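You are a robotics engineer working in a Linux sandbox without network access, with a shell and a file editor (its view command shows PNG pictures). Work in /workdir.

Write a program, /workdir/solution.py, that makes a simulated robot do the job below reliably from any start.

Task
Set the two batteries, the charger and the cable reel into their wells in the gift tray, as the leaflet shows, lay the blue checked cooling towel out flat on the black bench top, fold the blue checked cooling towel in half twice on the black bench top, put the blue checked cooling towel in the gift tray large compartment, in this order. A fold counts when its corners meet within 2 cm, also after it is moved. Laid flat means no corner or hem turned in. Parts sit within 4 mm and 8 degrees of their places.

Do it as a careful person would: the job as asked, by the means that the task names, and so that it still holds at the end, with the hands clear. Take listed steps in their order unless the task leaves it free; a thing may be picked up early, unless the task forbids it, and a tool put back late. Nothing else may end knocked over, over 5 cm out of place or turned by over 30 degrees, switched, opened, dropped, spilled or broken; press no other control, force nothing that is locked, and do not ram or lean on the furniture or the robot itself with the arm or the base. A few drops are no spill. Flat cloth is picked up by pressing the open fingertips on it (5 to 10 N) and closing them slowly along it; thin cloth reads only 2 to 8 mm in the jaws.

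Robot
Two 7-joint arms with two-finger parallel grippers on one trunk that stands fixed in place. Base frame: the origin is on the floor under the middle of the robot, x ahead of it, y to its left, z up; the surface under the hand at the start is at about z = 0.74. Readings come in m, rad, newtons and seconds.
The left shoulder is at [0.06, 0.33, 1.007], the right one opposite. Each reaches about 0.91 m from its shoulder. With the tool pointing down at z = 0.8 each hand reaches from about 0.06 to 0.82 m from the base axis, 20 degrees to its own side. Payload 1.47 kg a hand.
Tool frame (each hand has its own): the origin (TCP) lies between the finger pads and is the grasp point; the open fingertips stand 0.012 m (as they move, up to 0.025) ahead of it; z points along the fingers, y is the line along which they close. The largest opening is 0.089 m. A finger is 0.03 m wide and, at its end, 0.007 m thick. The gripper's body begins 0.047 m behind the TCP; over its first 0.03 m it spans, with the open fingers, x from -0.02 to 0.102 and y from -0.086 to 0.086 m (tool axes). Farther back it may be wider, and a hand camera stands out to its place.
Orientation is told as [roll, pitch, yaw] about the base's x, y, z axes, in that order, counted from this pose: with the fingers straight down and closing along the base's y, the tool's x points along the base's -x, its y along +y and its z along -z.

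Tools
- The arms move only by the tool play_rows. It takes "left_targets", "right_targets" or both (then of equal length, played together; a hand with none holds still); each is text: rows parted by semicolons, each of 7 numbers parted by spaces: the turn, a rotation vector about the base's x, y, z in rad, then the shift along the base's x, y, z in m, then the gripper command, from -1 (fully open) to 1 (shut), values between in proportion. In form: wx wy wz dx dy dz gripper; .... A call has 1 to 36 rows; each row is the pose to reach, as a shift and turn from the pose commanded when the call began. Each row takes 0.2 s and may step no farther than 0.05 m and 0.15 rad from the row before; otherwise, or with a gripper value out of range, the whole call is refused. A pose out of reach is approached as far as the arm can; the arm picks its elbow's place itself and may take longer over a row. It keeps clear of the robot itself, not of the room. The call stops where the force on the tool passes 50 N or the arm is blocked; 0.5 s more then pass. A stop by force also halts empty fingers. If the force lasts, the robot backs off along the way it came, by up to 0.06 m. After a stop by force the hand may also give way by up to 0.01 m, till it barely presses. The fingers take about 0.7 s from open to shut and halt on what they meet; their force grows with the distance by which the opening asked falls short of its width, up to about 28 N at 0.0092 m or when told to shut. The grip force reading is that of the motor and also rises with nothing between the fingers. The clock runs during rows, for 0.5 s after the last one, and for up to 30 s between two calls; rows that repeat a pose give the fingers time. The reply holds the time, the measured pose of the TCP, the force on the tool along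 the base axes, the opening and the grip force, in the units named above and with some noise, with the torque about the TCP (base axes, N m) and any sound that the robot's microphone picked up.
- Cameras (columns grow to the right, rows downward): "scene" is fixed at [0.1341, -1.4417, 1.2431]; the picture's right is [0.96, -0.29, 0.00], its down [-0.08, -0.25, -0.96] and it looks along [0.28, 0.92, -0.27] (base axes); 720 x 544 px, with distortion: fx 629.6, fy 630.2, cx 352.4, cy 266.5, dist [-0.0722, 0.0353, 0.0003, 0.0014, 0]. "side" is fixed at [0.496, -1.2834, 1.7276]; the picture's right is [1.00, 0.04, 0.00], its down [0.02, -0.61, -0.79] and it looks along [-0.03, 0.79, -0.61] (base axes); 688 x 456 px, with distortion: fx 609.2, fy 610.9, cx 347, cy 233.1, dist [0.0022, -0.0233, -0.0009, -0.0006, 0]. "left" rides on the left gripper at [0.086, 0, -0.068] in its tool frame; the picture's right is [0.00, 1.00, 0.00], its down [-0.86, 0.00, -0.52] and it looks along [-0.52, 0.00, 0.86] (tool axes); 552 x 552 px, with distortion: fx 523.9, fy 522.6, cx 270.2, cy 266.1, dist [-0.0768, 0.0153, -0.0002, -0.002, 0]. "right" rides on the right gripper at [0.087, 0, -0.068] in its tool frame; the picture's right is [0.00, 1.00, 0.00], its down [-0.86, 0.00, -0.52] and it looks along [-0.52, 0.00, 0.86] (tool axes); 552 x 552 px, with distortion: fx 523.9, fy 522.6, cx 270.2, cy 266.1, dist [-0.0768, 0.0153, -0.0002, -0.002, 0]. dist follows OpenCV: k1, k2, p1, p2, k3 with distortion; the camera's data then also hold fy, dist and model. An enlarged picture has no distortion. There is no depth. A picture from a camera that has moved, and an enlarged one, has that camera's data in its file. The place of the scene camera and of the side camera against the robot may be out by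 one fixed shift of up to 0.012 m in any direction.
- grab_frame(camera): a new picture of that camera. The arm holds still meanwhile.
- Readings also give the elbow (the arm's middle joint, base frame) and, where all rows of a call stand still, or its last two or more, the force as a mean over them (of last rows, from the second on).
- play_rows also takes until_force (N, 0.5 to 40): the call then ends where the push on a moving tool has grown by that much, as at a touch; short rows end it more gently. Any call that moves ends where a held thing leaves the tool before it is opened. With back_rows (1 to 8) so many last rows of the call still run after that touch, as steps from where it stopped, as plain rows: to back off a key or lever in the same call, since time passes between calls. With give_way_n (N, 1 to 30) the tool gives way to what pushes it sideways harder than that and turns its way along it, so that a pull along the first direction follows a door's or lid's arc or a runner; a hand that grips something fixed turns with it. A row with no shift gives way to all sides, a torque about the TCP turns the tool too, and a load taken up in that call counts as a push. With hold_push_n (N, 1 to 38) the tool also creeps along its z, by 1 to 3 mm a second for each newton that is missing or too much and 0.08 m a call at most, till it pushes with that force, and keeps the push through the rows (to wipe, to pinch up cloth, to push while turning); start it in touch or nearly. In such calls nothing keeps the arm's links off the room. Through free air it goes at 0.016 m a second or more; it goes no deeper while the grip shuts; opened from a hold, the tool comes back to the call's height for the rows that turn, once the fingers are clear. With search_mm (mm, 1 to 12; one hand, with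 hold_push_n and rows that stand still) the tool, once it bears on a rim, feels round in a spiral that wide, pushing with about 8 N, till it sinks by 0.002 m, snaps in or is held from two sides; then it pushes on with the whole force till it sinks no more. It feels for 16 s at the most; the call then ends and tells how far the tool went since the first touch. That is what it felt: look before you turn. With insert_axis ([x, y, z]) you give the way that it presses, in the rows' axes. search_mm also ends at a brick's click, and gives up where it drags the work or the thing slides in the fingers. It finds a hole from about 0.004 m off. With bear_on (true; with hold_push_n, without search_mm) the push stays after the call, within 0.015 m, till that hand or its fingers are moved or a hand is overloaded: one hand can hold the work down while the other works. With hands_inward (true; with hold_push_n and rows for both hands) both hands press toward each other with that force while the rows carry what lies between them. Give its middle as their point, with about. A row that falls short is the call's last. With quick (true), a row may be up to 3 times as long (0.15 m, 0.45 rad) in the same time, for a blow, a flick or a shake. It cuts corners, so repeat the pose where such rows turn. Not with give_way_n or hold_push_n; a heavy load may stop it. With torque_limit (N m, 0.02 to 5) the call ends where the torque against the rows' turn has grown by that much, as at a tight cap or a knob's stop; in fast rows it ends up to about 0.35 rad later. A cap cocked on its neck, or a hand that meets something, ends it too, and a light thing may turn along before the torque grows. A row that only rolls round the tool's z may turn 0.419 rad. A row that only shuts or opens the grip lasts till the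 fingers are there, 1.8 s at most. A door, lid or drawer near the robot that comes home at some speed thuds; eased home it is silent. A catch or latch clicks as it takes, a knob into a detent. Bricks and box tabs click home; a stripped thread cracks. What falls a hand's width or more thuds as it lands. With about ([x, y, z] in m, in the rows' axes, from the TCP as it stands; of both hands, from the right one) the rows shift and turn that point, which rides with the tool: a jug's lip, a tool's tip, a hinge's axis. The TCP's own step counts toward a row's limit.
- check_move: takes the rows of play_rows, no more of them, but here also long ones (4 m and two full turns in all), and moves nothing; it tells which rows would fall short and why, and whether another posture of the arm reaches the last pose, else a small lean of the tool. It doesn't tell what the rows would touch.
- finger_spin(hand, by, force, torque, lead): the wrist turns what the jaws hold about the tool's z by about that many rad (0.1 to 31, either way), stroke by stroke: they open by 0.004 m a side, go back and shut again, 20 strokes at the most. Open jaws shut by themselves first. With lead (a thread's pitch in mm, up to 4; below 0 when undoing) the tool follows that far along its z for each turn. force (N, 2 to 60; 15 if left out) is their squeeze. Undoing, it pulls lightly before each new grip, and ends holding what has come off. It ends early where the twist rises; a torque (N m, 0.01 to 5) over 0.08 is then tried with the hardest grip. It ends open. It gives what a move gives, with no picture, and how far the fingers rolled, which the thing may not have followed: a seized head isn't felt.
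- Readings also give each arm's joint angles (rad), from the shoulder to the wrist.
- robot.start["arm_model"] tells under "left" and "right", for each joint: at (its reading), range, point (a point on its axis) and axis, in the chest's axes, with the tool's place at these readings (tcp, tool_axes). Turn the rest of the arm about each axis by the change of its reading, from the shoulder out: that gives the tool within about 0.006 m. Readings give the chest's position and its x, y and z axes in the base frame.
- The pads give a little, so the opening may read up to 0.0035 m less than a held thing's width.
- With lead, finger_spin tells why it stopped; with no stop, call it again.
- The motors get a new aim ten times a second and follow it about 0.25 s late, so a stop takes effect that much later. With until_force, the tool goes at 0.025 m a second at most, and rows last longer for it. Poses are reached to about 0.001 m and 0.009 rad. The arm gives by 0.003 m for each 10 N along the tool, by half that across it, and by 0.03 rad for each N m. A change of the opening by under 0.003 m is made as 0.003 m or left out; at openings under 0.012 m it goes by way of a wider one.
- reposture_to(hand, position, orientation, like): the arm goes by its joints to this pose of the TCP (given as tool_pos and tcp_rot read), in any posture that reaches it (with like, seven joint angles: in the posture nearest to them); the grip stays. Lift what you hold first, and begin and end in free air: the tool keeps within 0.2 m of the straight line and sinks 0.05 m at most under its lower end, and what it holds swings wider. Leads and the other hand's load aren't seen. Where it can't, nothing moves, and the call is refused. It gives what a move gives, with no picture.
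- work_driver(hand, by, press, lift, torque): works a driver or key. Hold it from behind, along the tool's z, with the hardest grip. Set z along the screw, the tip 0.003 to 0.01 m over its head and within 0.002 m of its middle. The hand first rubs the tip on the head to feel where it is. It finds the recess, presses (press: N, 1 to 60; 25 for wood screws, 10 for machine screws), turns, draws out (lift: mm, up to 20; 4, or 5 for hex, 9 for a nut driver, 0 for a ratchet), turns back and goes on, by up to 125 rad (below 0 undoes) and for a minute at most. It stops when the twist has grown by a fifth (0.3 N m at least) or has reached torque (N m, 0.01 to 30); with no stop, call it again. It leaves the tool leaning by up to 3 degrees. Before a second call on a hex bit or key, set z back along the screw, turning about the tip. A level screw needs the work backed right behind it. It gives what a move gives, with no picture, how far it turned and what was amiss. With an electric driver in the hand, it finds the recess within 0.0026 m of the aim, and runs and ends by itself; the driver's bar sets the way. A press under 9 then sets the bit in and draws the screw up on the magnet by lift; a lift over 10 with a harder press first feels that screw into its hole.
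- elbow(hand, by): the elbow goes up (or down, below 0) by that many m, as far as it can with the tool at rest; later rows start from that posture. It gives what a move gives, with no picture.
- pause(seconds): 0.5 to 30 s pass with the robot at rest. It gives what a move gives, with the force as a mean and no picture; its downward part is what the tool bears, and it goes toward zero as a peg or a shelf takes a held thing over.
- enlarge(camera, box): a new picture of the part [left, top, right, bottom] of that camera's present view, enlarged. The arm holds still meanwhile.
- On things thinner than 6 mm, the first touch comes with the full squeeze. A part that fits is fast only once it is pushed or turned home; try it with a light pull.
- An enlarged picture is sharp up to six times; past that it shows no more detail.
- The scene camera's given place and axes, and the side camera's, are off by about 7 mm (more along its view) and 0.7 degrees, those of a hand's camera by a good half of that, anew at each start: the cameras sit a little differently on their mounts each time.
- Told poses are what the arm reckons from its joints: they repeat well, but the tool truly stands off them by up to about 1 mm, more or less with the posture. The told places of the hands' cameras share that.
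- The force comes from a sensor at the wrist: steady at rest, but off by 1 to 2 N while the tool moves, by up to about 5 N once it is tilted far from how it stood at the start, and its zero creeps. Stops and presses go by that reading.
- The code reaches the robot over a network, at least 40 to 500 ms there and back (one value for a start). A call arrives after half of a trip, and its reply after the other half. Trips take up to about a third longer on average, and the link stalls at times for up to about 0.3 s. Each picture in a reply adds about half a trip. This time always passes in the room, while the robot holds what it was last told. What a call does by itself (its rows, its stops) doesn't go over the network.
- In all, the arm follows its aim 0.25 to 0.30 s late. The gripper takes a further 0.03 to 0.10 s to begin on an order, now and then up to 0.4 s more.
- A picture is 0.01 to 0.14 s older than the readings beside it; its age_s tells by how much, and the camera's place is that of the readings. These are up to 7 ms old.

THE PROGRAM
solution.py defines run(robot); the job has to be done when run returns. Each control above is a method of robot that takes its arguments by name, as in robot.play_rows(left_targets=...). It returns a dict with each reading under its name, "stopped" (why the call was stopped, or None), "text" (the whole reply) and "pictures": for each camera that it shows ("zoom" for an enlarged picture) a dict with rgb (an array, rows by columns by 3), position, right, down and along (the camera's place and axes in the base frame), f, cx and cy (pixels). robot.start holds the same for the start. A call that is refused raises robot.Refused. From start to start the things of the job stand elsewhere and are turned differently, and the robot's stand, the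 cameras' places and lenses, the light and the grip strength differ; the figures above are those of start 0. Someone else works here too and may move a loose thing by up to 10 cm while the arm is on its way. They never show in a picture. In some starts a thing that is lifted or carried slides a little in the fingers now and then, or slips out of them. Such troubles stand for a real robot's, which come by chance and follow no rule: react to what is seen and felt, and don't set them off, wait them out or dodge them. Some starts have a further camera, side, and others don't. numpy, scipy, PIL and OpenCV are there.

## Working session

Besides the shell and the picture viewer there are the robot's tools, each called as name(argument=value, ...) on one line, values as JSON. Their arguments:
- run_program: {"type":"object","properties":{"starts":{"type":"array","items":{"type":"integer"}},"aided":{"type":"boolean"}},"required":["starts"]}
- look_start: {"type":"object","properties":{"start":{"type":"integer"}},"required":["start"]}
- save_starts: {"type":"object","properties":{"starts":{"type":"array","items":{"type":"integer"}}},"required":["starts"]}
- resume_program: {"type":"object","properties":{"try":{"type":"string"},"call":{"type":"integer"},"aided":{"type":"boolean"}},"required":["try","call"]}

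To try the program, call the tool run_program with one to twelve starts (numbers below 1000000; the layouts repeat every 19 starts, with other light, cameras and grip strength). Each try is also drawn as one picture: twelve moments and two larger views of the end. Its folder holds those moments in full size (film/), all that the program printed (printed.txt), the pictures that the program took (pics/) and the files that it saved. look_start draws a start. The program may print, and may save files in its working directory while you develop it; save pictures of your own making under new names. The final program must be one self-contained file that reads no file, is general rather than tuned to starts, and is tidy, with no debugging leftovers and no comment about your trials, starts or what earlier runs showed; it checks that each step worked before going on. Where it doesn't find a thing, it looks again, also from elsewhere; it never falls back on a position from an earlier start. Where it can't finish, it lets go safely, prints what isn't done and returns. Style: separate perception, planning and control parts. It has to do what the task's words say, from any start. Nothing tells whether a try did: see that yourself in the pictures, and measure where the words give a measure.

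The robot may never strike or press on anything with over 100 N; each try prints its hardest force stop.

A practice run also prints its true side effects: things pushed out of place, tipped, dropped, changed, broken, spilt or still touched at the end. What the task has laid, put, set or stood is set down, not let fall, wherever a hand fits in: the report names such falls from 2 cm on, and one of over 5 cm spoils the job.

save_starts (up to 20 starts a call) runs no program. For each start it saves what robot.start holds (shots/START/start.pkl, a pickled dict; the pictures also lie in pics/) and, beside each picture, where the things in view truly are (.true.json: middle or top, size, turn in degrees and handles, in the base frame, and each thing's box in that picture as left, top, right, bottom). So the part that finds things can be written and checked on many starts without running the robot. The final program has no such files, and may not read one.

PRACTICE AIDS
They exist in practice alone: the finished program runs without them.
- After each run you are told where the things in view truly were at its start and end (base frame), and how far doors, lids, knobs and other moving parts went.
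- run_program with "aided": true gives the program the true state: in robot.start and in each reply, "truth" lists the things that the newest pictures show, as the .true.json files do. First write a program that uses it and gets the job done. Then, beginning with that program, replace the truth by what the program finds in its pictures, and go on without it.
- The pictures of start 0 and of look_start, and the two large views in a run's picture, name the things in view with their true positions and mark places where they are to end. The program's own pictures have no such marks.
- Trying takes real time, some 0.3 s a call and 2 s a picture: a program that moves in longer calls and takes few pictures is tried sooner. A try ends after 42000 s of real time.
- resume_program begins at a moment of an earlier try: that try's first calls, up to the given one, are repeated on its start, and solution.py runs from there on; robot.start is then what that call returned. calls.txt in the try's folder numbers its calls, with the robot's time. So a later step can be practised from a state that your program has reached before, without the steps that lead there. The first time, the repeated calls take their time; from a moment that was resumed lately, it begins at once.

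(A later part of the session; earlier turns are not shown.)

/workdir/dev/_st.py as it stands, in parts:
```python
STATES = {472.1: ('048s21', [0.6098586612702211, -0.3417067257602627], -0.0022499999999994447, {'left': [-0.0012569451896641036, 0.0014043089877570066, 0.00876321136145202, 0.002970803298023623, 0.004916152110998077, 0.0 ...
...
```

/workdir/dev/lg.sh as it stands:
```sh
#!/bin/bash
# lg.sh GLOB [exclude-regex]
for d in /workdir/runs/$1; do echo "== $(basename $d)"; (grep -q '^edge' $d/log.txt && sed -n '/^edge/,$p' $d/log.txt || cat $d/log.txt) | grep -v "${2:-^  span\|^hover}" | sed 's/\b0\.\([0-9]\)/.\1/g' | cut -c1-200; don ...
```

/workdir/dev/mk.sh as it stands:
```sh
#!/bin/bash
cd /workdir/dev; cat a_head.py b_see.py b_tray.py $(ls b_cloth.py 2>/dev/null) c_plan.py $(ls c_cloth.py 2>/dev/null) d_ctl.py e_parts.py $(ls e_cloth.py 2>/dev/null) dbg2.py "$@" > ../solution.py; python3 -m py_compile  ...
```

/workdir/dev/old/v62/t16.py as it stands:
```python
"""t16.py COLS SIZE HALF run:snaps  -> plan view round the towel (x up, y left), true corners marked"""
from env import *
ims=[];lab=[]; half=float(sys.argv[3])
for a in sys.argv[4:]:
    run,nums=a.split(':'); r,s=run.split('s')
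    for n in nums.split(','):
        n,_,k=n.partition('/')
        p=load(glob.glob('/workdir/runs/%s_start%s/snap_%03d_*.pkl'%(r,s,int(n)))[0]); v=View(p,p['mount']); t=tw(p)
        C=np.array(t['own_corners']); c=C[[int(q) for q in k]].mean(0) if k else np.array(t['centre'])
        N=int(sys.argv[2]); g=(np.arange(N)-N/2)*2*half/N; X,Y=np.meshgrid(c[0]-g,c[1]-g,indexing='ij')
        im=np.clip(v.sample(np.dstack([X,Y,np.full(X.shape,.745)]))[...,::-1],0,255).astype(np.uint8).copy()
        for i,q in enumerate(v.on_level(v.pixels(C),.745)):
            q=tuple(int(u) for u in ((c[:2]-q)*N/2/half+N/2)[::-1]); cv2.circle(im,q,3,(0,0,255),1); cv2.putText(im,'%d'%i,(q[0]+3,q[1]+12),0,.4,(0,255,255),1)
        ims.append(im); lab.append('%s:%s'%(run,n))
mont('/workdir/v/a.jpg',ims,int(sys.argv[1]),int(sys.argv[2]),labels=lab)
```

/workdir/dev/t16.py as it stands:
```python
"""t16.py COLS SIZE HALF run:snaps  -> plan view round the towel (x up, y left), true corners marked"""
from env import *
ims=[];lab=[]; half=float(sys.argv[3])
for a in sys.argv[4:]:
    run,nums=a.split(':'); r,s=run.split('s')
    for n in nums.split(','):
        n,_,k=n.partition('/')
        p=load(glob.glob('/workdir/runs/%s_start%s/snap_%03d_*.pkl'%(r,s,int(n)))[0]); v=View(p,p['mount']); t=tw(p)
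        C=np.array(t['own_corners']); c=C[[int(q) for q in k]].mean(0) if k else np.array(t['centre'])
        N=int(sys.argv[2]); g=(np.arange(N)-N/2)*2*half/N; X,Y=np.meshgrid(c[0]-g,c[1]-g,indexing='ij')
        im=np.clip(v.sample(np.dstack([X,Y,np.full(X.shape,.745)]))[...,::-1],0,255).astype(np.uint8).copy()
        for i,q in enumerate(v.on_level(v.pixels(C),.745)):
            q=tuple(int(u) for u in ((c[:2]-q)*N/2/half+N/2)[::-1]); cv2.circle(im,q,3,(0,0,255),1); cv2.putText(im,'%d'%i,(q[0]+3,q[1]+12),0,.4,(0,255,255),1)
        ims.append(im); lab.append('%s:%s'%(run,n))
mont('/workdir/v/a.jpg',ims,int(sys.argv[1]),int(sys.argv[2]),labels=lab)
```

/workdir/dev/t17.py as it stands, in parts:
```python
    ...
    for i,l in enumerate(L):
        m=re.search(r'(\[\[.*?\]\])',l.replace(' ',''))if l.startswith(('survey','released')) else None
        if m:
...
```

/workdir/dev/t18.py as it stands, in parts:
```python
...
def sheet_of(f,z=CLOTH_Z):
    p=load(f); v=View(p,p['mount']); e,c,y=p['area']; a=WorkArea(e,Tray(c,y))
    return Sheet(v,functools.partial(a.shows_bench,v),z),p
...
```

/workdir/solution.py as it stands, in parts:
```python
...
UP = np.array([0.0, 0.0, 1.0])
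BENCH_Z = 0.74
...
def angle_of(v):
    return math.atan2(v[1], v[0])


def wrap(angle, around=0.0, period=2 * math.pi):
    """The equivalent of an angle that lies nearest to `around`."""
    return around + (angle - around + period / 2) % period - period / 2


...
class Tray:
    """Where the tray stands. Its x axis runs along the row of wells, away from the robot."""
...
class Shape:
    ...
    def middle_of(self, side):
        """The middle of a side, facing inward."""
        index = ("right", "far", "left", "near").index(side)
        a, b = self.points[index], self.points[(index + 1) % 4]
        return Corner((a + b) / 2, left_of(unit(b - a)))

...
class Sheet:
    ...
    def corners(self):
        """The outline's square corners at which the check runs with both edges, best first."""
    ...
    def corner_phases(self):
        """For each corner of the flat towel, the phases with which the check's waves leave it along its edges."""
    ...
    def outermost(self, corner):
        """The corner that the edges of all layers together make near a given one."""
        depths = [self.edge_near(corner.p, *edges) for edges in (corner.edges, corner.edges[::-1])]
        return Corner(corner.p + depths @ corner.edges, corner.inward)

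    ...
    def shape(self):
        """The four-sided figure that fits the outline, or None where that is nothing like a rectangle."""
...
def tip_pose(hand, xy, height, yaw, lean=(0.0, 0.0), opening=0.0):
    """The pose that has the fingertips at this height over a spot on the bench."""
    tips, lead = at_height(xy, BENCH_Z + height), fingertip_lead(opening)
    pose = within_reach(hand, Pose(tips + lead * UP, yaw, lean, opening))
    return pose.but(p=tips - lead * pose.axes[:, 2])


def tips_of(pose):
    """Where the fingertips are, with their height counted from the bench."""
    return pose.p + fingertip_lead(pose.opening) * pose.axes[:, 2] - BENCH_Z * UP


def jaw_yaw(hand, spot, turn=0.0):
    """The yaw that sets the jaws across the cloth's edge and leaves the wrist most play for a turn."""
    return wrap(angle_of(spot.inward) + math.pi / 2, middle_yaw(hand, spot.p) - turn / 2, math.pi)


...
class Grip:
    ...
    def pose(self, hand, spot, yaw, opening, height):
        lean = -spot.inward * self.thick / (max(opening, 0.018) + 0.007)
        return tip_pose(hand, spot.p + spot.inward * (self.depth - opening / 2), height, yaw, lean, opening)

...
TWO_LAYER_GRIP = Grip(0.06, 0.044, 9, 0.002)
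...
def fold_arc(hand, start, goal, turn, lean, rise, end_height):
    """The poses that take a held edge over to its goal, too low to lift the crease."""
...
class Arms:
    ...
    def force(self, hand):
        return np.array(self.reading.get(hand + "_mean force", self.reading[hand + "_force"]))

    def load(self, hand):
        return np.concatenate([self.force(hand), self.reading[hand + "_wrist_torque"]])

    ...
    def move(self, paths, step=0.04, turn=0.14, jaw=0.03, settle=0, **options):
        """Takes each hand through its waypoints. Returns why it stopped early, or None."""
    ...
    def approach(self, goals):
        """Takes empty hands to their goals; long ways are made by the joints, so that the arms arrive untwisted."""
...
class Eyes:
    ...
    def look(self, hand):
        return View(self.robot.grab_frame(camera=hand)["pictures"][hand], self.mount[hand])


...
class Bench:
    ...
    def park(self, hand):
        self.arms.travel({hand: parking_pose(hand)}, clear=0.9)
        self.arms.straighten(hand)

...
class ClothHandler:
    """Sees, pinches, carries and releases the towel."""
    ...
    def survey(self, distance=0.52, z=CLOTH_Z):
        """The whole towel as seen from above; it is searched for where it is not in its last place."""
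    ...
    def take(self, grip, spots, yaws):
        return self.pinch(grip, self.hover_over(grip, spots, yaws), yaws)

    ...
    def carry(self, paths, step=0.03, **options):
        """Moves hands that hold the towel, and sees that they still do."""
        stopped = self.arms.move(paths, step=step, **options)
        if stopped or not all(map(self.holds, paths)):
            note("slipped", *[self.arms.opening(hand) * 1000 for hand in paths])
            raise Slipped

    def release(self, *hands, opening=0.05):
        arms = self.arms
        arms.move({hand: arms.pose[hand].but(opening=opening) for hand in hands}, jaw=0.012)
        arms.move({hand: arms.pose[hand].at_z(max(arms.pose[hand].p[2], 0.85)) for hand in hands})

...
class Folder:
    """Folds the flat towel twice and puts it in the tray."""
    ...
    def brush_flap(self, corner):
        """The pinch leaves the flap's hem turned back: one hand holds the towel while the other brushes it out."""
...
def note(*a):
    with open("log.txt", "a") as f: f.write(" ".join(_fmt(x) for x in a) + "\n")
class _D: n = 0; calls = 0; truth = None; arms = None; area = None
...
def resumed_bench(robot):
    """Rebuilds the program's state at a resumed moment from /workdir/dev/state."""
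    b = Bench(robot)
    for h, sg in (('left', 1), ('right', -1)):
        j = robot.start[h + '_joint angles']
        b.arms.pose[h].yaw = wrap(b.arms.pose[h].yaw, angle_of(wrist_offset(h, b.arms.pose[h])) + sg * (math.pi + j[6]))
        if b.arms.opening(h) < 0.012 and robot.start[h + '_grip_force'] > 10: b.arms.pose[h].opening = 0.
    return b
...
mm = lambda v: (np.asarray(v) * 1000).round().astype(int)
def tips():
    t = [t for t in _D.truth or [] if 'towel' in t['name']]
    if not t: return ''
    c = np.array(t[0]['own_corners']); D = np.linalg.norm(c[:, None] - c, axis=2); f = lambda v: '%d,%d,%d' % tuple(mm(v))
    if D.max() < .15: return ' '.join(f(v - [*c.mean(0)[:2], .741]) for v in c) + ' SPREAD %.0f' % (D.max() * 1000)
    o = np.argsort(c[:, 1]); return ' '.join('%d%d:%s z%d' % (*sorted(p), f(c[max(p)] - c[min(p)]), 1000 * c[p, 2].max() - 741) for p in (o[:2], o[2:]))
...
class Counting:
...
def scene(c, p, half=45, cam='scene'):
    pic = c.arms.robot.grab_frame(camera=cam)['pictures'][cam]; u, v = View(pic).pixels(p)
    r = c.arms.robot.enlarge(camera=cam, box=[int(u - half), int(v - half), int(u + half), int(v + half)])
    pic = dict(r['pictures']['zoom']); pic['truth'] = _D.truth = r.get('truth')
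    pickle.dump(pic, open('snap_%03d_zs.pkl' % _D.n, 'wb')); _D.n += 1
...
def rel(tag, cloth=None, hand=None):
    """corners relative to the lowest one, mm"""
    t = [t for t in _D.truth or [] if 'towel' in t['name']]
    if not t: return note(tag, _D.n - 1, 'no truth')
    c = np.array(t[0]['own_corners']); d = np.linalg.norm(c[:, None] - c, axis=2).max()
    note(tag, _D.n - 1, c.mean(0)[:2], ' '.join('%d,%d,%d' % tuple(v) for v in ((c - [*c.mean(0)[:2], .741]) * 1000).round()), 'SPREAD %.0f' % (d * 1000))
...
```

```bash
cd /workdir/dev; ./lg.sh '063_start2[56]' '^  span\|^hover\|touch\|^pinched\|on top\|^second\|^first\|^<\|^  press\|^  slid' | sed 's/\[\[.*\]\]//' | cut -c1-150; python3 t16.py 4 400 .15 063s21:49,53,55,57 063s22:46,48,53,55
```

```text
== 063_start25
edge .268 .230 call 126
survey 34 call 135 .326 None  .320 
survey 40 call 204 .994 ([288. 397. 296. 395.] 2 (10 6 7 0))  .980 
survey 41 call 225 .999 ([288. 397. 298. 395.] 3 (6 5 3 0))  .980 
== fold_lengthwise
survey 44 call 250 .505 ([147. 392. 151. 393.] 2 (6 1 0 1)) 01:-10,-23,-7 z12 23:8,-11,1 z3
align ([-5  0] 1.447) ([  1 -28] .807)
survey 45 call 264 .496 ([151. 380. 141. 422.] 29 (26 0 0 5)) 01:-24,18,-11 z12 23:-1,-28,1 z3
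survey 46 call 267 .500 ([151. 382. 142. 422.] 29 (27 0 0 4)) 01:-24,18,-11 z12 23:-1,-28,1 z3
survey 48 call 289 .298 None  .300 
survey 51 call 317 .411 None  .400 
survey 55 call 365 .561 None  .570 
survey 58 call 393 .769 ([306. 346. 299. 229.] 59 (0 0 9 3))  .760 
survey 64 call 465 .992 ([292. 393. 293. 394.] 2 (4 5 3 4))  .980 
== fold_lengthwise
survey 67 call 489 .496 ([147. 394. 144. 396.] 3 (4 0 1 6)) 01:7,6,0 z5 23:-3,0,-12 z12
align ([ 0 -5] 1.311) ([-6 -4] 1.429)
survey 68 call 503 .498 ([146. 394. 145. 397.] 2 (3 0 1 1)) 01:2,3,1 z6 23:-1,-6,-10 z10
align ([ 0 -5] 1.441) ([ 0 22] 1.064)
survey 69 call 516 .498 ([146. 393. 145. 399.] 2 (4 0 1 1)) 01:3,28,-3 z5 23:-1,-5,-10 z10
align ([ 0 -6] 1.441) ([-16   0] .772)
survey 70 call 529 .498 ([147. 394. 144. 399.] 6 (7 2 2 0)) 01:-13,25,-5 z5 23:-2,-5,-10 z10
align ([ 0 -6] 1.442) ([-7  6] 1.087)
survey 71 call 542 .497 ([145. 394. 145. 398.] 9 (6 3 4 0)) 01:-16,31,-5 z5 23:-2,-5,-10 z10
align ([ 0 -5] 1.442) ([-4 35] .991)
survey 72 call 555 .485 ([146. 390. 145. 382.] 11 (2 11 2 0)) 01:-21,53,-5 z5 23:-2,-5,-10 z10
END 1087.700 2386.881
== 063_start26
edge .214 .210 call 128
survey 37 call 136 .271 None  .270 
STOP stopped in row 3 (right hand): the held thing left the tool; the commanded pose is now the measured one 332.400 [.345 .403 1.11 ] [.345 .017 1.10
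slipped 2.400 .000
survey 43 call 210 .234 None  .240 
survey 46 call 235 .378 None  .380 
survey 52 call 306 1.005 ([295. 392. 297. 398.] 6 (8 1 17 1))  1.000 
survey 53 call 327 1.010 ([296. 392. 297. 399.] 3 (6 1 1 1))  1.000 
== fold_lengthwise
survey 56 call 351 .504 ([148. 398. 146. 394.] 2 (5 1 0 1)) 23:3,-6,2 z9 01:1,-4,6 z7
align ([0 0] 1.454) ([-3  2] 1.410)
survey 57 call 365 .505 ([148. 398. 147. 394.] 2 (3 0 0 1)) 23:5,-3,0 z8 01:0,-5,6 z7
align ([0 0] 1.457) ([0 1] 1.442)
== fold_across
survey 59 call 384 .258 ([146. 184. 159. 208.] 9 (11 0 4 6)) 12,13,19 8,-20,0 -16,11,3 -3,-4,8 SPREAD 39
survey 60 call 410 .270 ([175. 209. 142. 200.] 28 (11 21 3 3)) -23,7,0 18,-19,0 -2,14,2 9,-3,4 SPREAD 49
survey 61 call 413 .275 ([177. 209. 142. 203.] 28 (12 22 2 3)) -23,7,0 18,-19,0 -2,14,2 9,-3,4 SPREAD 49
survey 63 call 435 .323 None  .320 
survey 72 call 540 .333 None  .340 
survey 78 call 612 .998 ([293. 391. 296. 397.] 6 (7 3 13 0))  .980 
survey 79 call 633 .996 ([291. 391. 296. 396.] 3 (6 4 7 1))  .980 
== fold_lengthwise
survey 82 call 658 .504 ([147. 395. 147. 402.] 2 (6 0 0 5)) 23:-8,-13,-14 z22 01:16,-6,9 z14
align ([-8  3] 1.440) ([ 2 -4] 1.403)
survey 83 call 672 .505 ([148. 396. 145. 402.] 1 (5 0 1 6)) 23:-1,1,-1 z9 01:6,-2,9 z9
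align ([0 3] 1.451) ([-3  0] 1.420)
== fold_across
survey 85 call 691 .258 ([147. 200. 149. 203.] 2 (5 0 1 0)) 1,12,34 30,11,3 -15,-11,10 -16,-11,8 SPREAD 50
survey 86 call 717 .251 ([151. 197. 144. 197.] 1 (6 0 0 0)) -19,-1,5 39,16,4 -10,-8,7 -12,-8,6 SPREAD 60
align ([ 4 -7] 1.431)
survey 87 call 726 .250 ([147. 197. 145. 198.] 2 (3 0 0 0)) -17,-4,7 39,16,3 -11,-5,6 -13,-6,6 SPREAD 60
align ([0 0] 1.441)
== tow [.423 .214] .932
packed 91 (([ .467 -.223] 2.962 .194 .138) [-.093 -.013] [.115 .149])  .260 spread 60
align tray 92 [-4  1] 1.428 -2,15,28 10,-40,7 -4,13,17 -5,13,15 SPREAD 60
END 1389.000 3722.198
```

View /workdir/v/a.jpg

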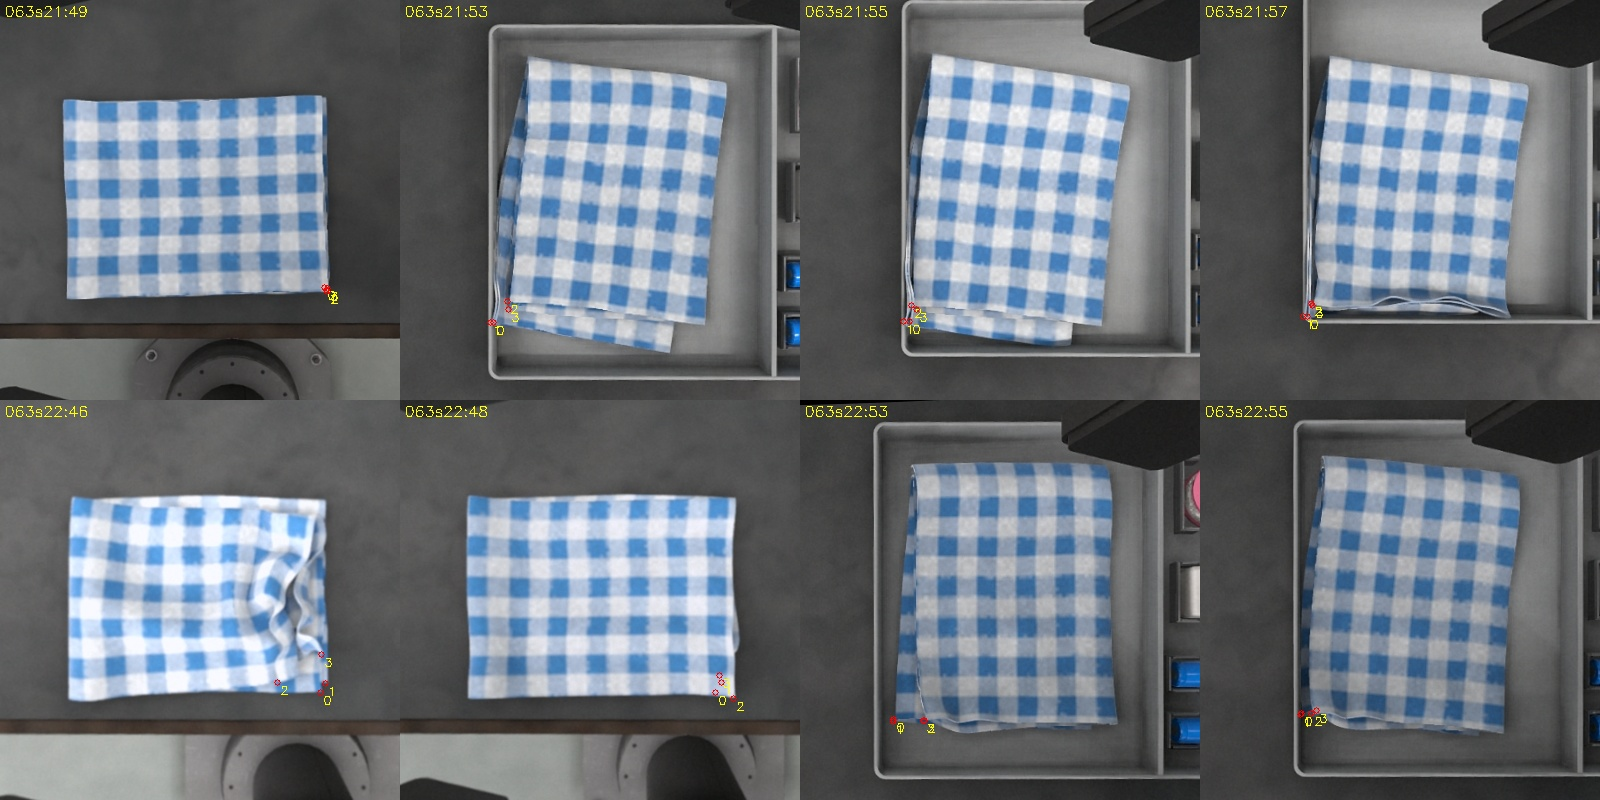

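```bash
cd /workdir/dev; python3 t16.py 4 400 .06 063s25:44/23,44/01,45/23,45/01,67/01,68/01,69/01,67/23 063s26:57/01,57/23,83/23,83/01; cp ../v/a.jpg ../v/b.jpg; python3 t16.py 4 400 .14 063s26:59,60,85,86 063s25:44,45,67,68
```

```text
(no output)
```

View /workdir/v/b.jpg

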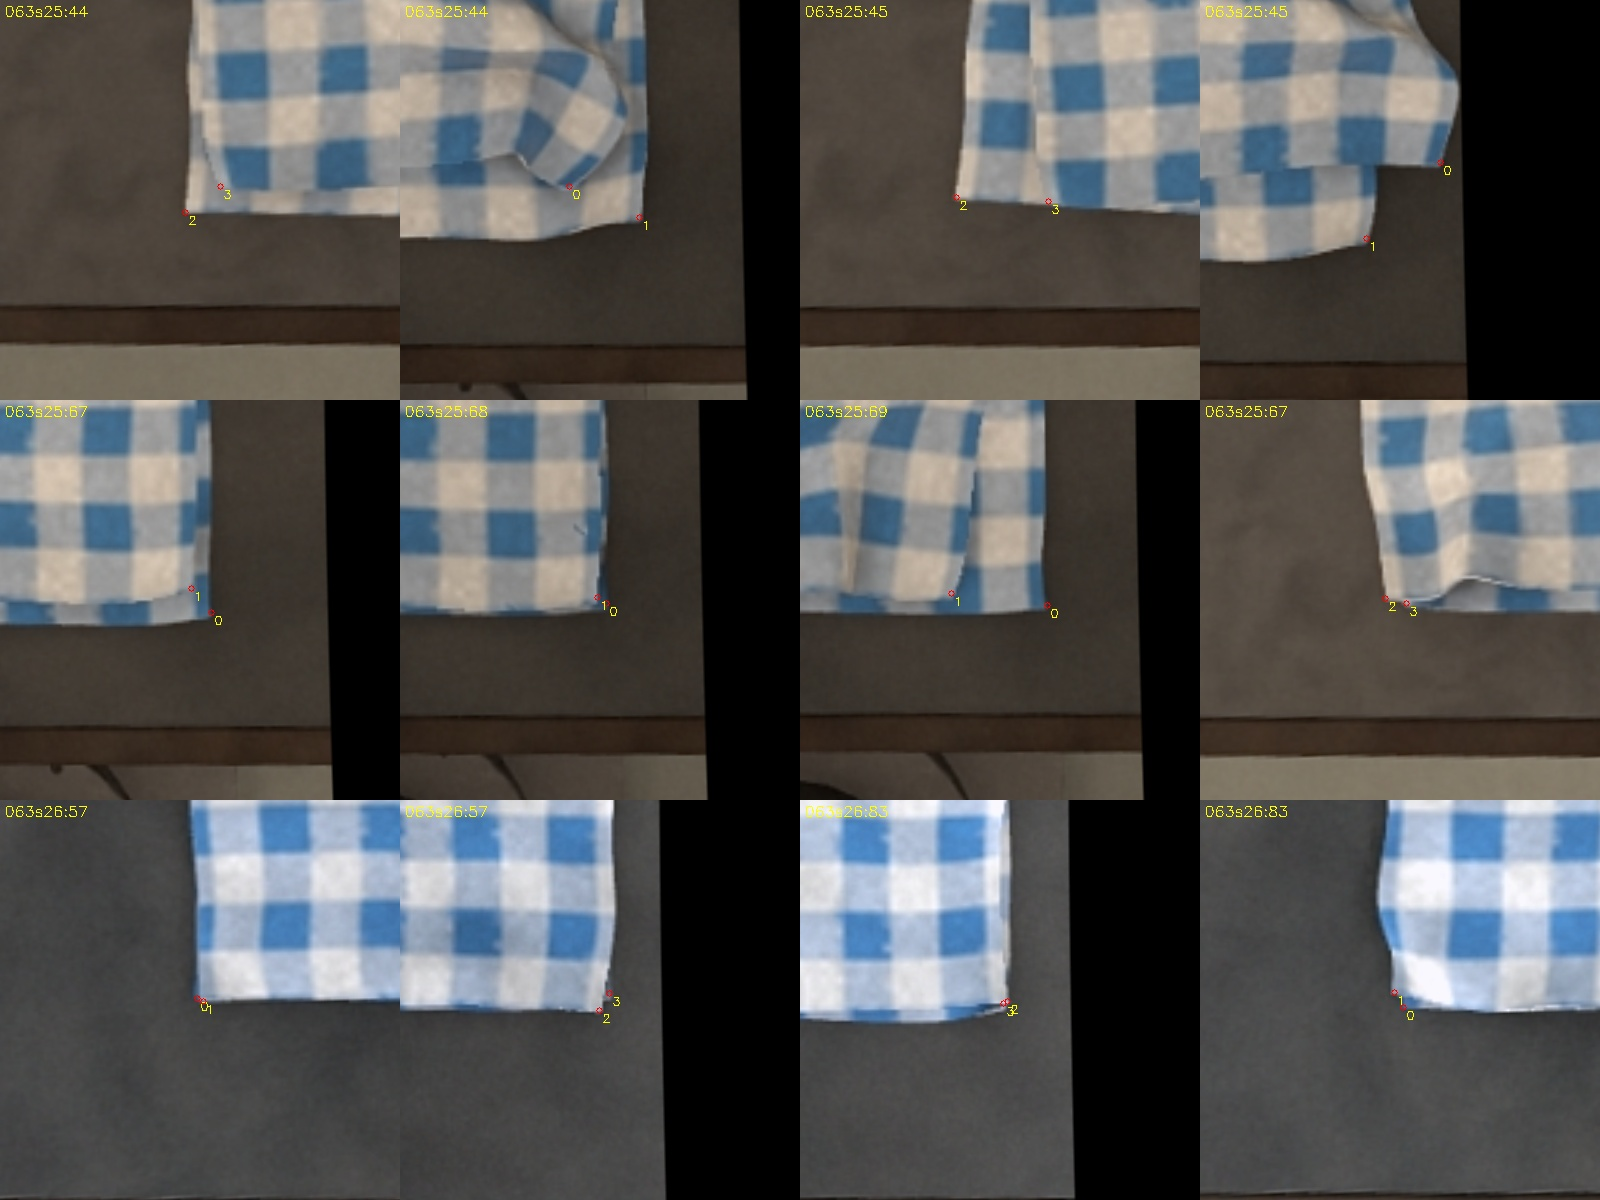

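View /workdir/v/a.jpg

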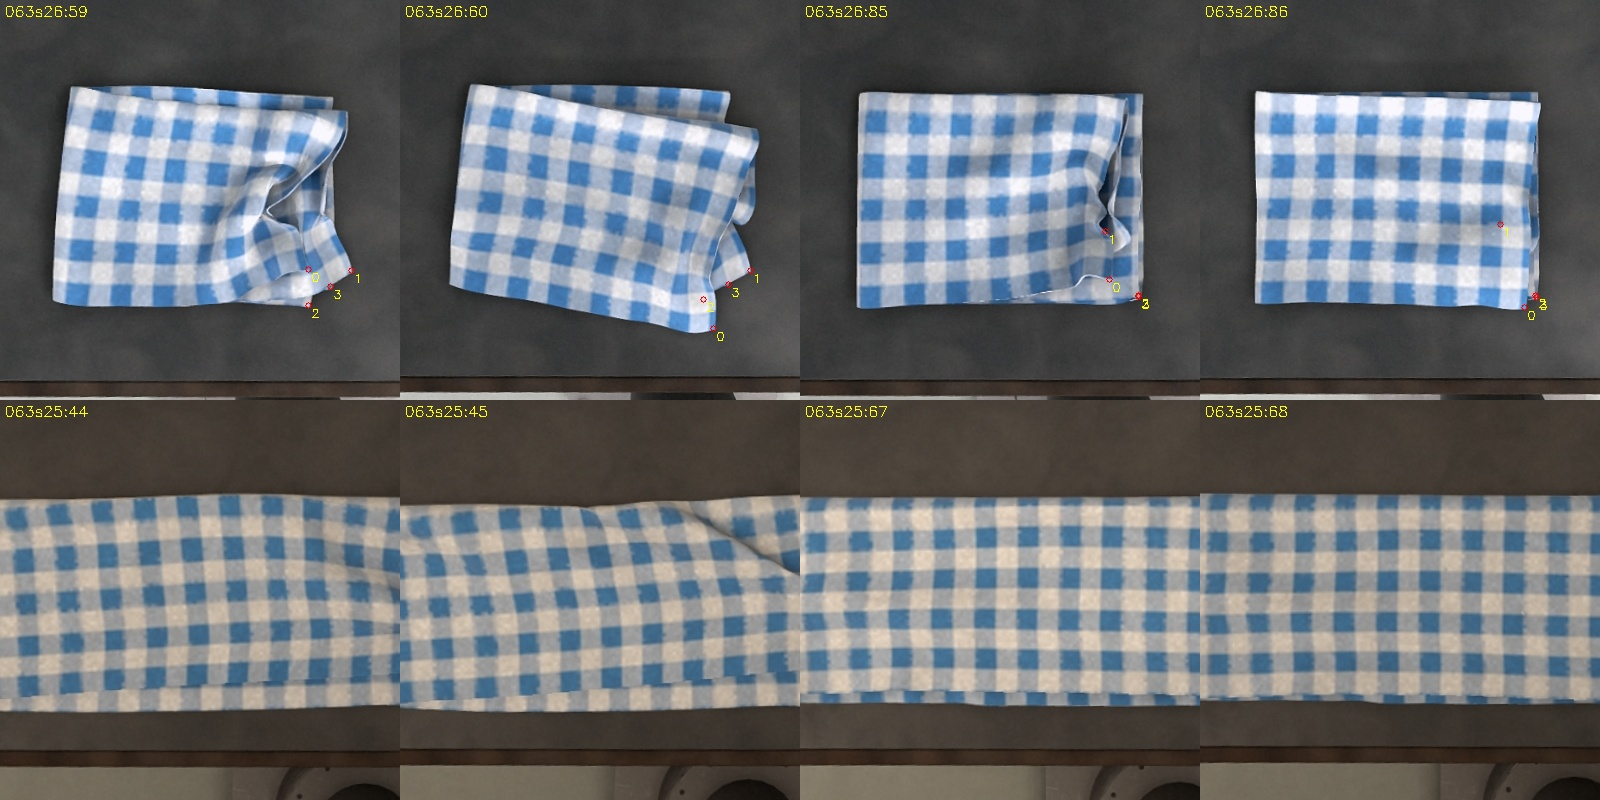

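```bash
cd /workdir; ls runs | sed 's/_start.*//' | uniq -c | awk '{printf "%s:%s ", $2, $1}'; cat dev/x13.py; cat dev/mkr.py; cat dev/x12.py | head -60
```

```text
002:1 003:1 004:1 005:12 006:2 007:2 008:1 009:1 010:1 011:1 012:1 013:1 014:1 015:1 016:1 017:1 018:4 019:1 020:10 021:2 022:1 023:6 024:4 025:5 026:1 027:1 028:4 029:8 030:1 031:1 032:1 033:1 034:1 035:1 036:1 037:1 038:1 039:1 040:1 041:1 042:1 043:1 044:1 045:1 046:1 047:8 048:8 049:1 050:1 051:1 052:1 053:1 054:1 055:1 056:1 057:1 058:1 059:1 060:1 061:1 062:1 063:4 def run(robot):
    name, c = resume(robot); a = c.arms; f = Folder.__new__(Folder); f.cloth, f.arms, f.area = c, a, c.area
    ph = {k: -v * 2 * math.pi / 30 for k, v in dict(right=-3.1, far=6.6, left=12.3, near=-7.2).items()}
    f.phases = PH = [np.array([ph[p], ph[q]]) for p, q in (('near', 'right'), ('right', 'far'), ('far', 'left'), ('left', 'near'))]
    shape = c.sheet(c.eyes.look('left'), .7435).shape; c.last_seen = shape.points.mean(0)
    T = np.array([t for t in _D.truth if 'towel' in t['name']][0]['own_corners'])
    noted = {'right': Corner(T[1, :2] - .003, shape.corners[0].inward), 'left': Corner(T[2, :2], shape.corners[3].inward)}
    note(f.align(HALF, [noted['left'], noted['right']]) and f.fold_across() and f.put_in_tray())
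"""python3 mkr.py x6.py  -> solution.py with the states of all runs embedded (keyed by tray place + run)"""
import sys,glob,pickle,subprocess,numpy as np
st={}
for a in sys.argv[2:]:
    run,call=a.split(':'); r,s=run.split('s'); d='/workdir/runs/%s_start%s/'%(r,s)
    t=[float(l.split()[1]) for l in open(d+'calls.txt') if l.split()[0]==call][0]
    c,y,m,e=pickle.load(open(d+'state.pkl','rb'))
    st[t]=(run,c.tolist(),float(y),{k:v.tolist() for k,v in m.items()},float(e),int(call))
open('_st.py','w').write('STATES = %r\n'%st+'''
def resume(robot):
    name, c, y, m, e, call = STATES[min(STATES, key=lambda t: abs(t - robot.start['clock']))]
    b = resumed_bench(Counting(robot)); b.tray = Tray(np.array(c), y); b.eyes.mount = {k: np.array(v) for k, v in m.items()}
    b.find_edge = lambda: e; _D.calls = call
    pickle.dump((b.tray.centre, b.tray.yaw, b.eyes.mount, e), open('state.pkl', 'wb'))
    c = ClothHandler(b); _D.area = c.area; note(name)
    return name, c
''')
subprocess.run(['./mk.sh','_st.py',sys.argv[1]])
def top(c, xy, tag, hand='left', d=0.3):
    v = c.view_from_above(hand, xy, d); rel(tag); return v
def brush(c, hand, a, b, h, step=0.012):
    sp = Corner(b, unit(a - b)); yaw = jaw_yaw(hand, sp)
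    s, e = tip_pose(hand, a, h, yaw), tip_pose(hand, b, h, yaw)
    c.arms.approach({hand: s.shifted(0.035 * UP)}); c.arms.move({hand: [s, e]}, step=step); note('  f', c.arms.force(hand)); c.arms.move({hand: e.at_z(0.84)})
def slide(c, hand, a, d, push=2.0):
    A = c.arms; yaw = jaw_yaw(hand, Corner(a, -unit(d))); s = tip_pose(hand, a, 0.008, yaw)
    A.approach({hand: s.shifted(0.03 * UP)}); A.move({hand: s}, step=0.01); A.move({hand: s.shifted(-0.008 * UP)}, step=0.002, until_force=push)
    note('  touch', tips_of(A.pose[hand])[2] * 1000, A.force(hand))
    A.move({hand: A.pose[hand].shifted(at_height(d, 0))}, step=0.004); note('  f', A.force(hand)); A.move({hand: A.pose[hand].at_z(0.84)})
def iron(c, hand, spots, along, opening, h, push=5.0):
    A = c.arms
    for k, xy in enumerate(spots):
        yaw = jaw_yaw(hand, Corner(xy, along)); s = tip_pose(hand, xy, h, yaw, opening=opening)
        (A.move if k else A.approach)({hand: s.shifted(0.03 * UP)})
        A.move({hand: s.shifted(0.003 * UP)}, step=0.012); A.move({hand: s.shifted(-0.004 * UP)}, step=0.003, until_force=push)
        note('  iron', tips_of(A.pose[hand])[2] * 1000, A.force(hand))
        A.move({hand: s.shifted(0.03 * UP)})
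    A.move({hand: s.at_z(0.84)})
def hold(c, xy, ex, ey, push=6):
    A = c.arms; yaw = wrap(angle_of(-ey), math.pi * 1.5)
    s = tip_pose('left', xy, 0.008, yaw, 0.45 * ey, 0.08)
    A.approach({'left': s.shifted(0.05 * UP)}); A.move({'left': s}, step=0.012)
    A.move({'left': s}, settle=3, hold_push_n=push, bear_on=True); note('  hold', tips_of(A.pose['left'])[2] * 1000, A.force('left'))
def run(robot):
    name, c = resume(robot); a = c.arms; f = Folder(c)
    shape = c.sheet(c.eyes.look('left')).shape; rel('half')
    ex, ey = shape.middle_of('near').inward, shape.middle_of('right').inward; M = shape.points.mean(0); P = shape.points[0]
    at = lambda x, y: P + x * ex + y * ey
    def shot(tag, y=.08, half=50): scene(c, at_height(at(.06, y), .78), half); rel(tag)
    spot, target = shape.corners[3], shape.corners[0]
    grip = Grip(0.056, 0.040, 9, 0.002)
    yaws = {'left': jaw_yaw("left", spot, -math.pi / 2)}
    a.approach({'left': grip.start('left', spot, yaws['left']).shifted(.075 * UP)})
    start = c.pinch(grip, {"left": spot}, yaws)["left"]
    path = fold_arc("left", start, target.p + GOAL * target.inward, -math.pi / 2, np.zeros(2), RISE, 0.02)
    c.carry({'left': path[:2]}, step=.025); shot('a', .25, 65)
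    c.carry({'left': path[2:3]}, step=.025); shot('b', .2, 65)
    c.carry({'left': path[3:4]}, step=.025); shot('c', .15, 65)
    c.carry({'left': path[4:]}, step=.025)
    c.release("left", opening=0.04); shot('folded')
    top(c, (M + shape.middle_of('right').p) / 2, 'done')
GOAL, RISE = .04, .09
```

```bash
cd /workdir/dev
grep -A3 'survey 86\|survey 60 ' ../runs/063_start26/log.txt | cut -c1-150; sed -n '255,259p' ../runs/063_start21/calls.txt | cut -c1-100
cat > mkr.py <<'E'
"""python3 mkr.py x14.py 'PARAMS' run:call:flatsnap ... -> solution.py with the states embedded (keyed by clock)"""
import sys,glob,pickle,subprocess,numpy as np,os
cache=pickle.load(open('states.pkl','rb')) if os.path.exists('states.pkl') else {}
for a in sys.argv[3:]:
    from t18 import sheet_of
    run,call,snap=a.split(':'); r,s=run.split('s'); d='/workdir/runs/%s_start%s/'%(r,s)
    t=[float(l.split()[1]) for l in open(d+'calls.txt') if l.split()[0]==call][0]
    c,y,m,e=pickle.load(open(d+'state.pkl','rb'))
    ph=np.array(sheet_of(glob.glob(d+'snap_%03d_*.pkl'%int(snap))[0])[0].corner_phases()).tolist() if snap.isdigit() else [v for v in cache.values() if v[0]==snap][0][6]
    cache[t]=(run,c.tolist(),float(y),{k:v.tolist() for k,v in m.items()},float(e),int(call),ph)
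pickle.dump(cache,open('states.pkl','wb'))
open('_st.py','w').write('STATES = %r\nP = dict(%s)\n'%(cache,sys.argv[2])+'''
def resume(robot):
    name, c, y, m, e, call, ph = STATES[min(STATES, key=lambda t: abs(t - robot.start['clock']))]
    b = resumed_bench(Counting(robot)); b.tray = Tray(np.array(c), y); b.eyes.mount = {k: np.array(v) for k, v in m.items()}
    b.find_edge = lambda: e; _D.calls = call
    pickle.dump((b.tray.centre, b.tray.yaw, b.eyes.mount, e), open('state.pkl', 'wb'))
    c = ClothHandler(b); _D.area = c.area; note(name, P)
    f = Folder.__new__(Folder); f.cloth, f.arms, f.area, f.phases = c, c.arms, c.area, [np.array(v) for v in ph]
    return name, c, f
''')
subprocess.run(['./mk.sh','_st.py',sys.argv[1]])
E
cat > x14.py <<'E'
def corners_rel(tag, corner, hand_tip=None):
    t = [t for t in _D.truth or [] if 'towel' in t['name']]
    if not t: return note(tag, 'no truth')
    c = np.array(t[0]['own_corners']); d = np.linalg.norm(c[:, None] - c, axis=2).max()
    f = lambda v: '%d,%d,%d' % (*mm(corner.edges @ (v[:2] - corner.p)), mm(v[2] - .741))
    note(tag, _D.n - 1, ' '.join(map(f, c)), 'SPREAD %.0f' % (d * 1000), '' if hand_tip is None else 'tips ' + f(hand_tip + BENCH_Z * UP))
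def feel(c, hand, corner, depths):
    a, yaw, out = c.arms, jaw_yaw(hand, corner), []
    at = lambda d, h: tip_pose(hand, corner.p + d * corner.inward, h, yaw)
    a.approach({hand: at(depths[0], .04)})
    for d in depths:
        a.move({hand: at(d, .016)}, step=.015); a.move({hand: at(d, .012)}, settle=3); f0 = a.force(hand)[2]
        a.move({hand: at(d, 0.)}, step=.002, until_force=3)
        z = tips_of(a.pose[hand])[2]
        a.move({hand: a.pose[hand]}, settle=5, hold_push_n=4)
        out.append('%d:%.1f/%.1f(%.1f)' % (mm(d), z * 1000, tips_of(a.pose[hand])[2] * 1000, a.force(hand)[2] - f0))
        a.move({hand: at(d, .016)})
    a.move({hand: at(d, .07)}); note('feel', *out)
def run(robot):
    name, c, f = resume(robot); a = c.arms
    sheet = f.sheet = c.sheet(c.eyes.look('left'), .743); shape = sheet.shape; c.last_seen = shape.middle
    grip = replace(TWO_LAYER_GRIP, depth=P.get('depth', .044))
    corner = sheet.outermost(shape.corners[0]); ex, ey = corner.edges
    spot, target = shape.middle_of("left"), shape.middle_of("right")
    off = P.get('off', 0.)
    spot, target = replace(spot, p=spot.p - off * ex), replace(target, p=target.p - off * ex)
    start = c.take(grip, {"left": spot}, {"left": jaw_yaw("left", spot)})["left"]
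    turn = wrap(angle_of(-target.inward) - angle_of(spot.inward))
    goal = target.p + (grip.depth + P.get('inset', 0.004)) * target.inward
    lean = -P.get('lean', .3) * ey - P.get('roll', 0.) * ex
    if P.get('path') is None:
        path = fold_arc("left", start, goal, turn, lean, 0.09, 0.02)
    else:
        o = tips_of(start)[:2]
        path = [tip_pose('left', o + (goal - o) * s - dx * ex, h, start.yaw + turn * s, lean * l) for s, h, dx, l in P['path']]
    def shot(tag):
        scene(c, tips_of(a.pose['left']) + [0, 0, .73], 45); corners_rel(tag, corner, tips_of(a.pose['left']))
    c.carry({'left': path[:3]}, step=.025); shot('a')
    c.carry({'left': path[3:-1]}, step=.025); shot('b')
    c.carry({'left': path[-1:]}, step=.012); shot('c')
    c.release("left", opening=0.04); c.last_seen = (shape.middle + target.p) / 2
    f.sheet = c.survey(0.36); corners_rel('released', corner)
    if P.get('brush', 1):
        f.brush_flap(corner); f.sheet = c.survey(0.36, .746); corners_rel('brushed', corner)
    if P.get('feel'):
        c.bench.park('right'); feel(c, 'left', corner, [.012, .024, .036, .048, .06, .08])
E
python3 mkr.py x14.py 'off=.022, feel=1' 063s21:257:41 063s22:236:40 063s26:365:53
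```

```text
survey 60 call 410 0.270 ([175. 209. 142. 200.] 28 (11 21 3 3)) -23,7,0 18,-19,0 -2,14,2 9,-3,4 SPREAD 49
survey 61 call 413 0.275 ([177. 209. 142. 203.] 28 (12 22 2 3)) -23,7,0 18,-19,0 -2,14,2 9,-3,4 SPREAD 49
  touch (0.000 3.412 8.640 -18.409)
pinched 2.400
--
survey 86 call 717 0.251 ([151. 197. 144. 197.] 1 (6 0 0 0)) -19,-1,5 39,16,4 -10,-8,7 -12,-8,6 SPREAD 60
align ([ 4 -7] 1.431)
  press (5.598 [0.43 0.43 1.43])
  slid (6.374 [0.6 0.5 1.1])
255 498.2 s reposture_to
256 499.6 s play_rows
257 499.9 s grab_frame
258 501.3 s play_rows
259 503.9 s reposture_to
```

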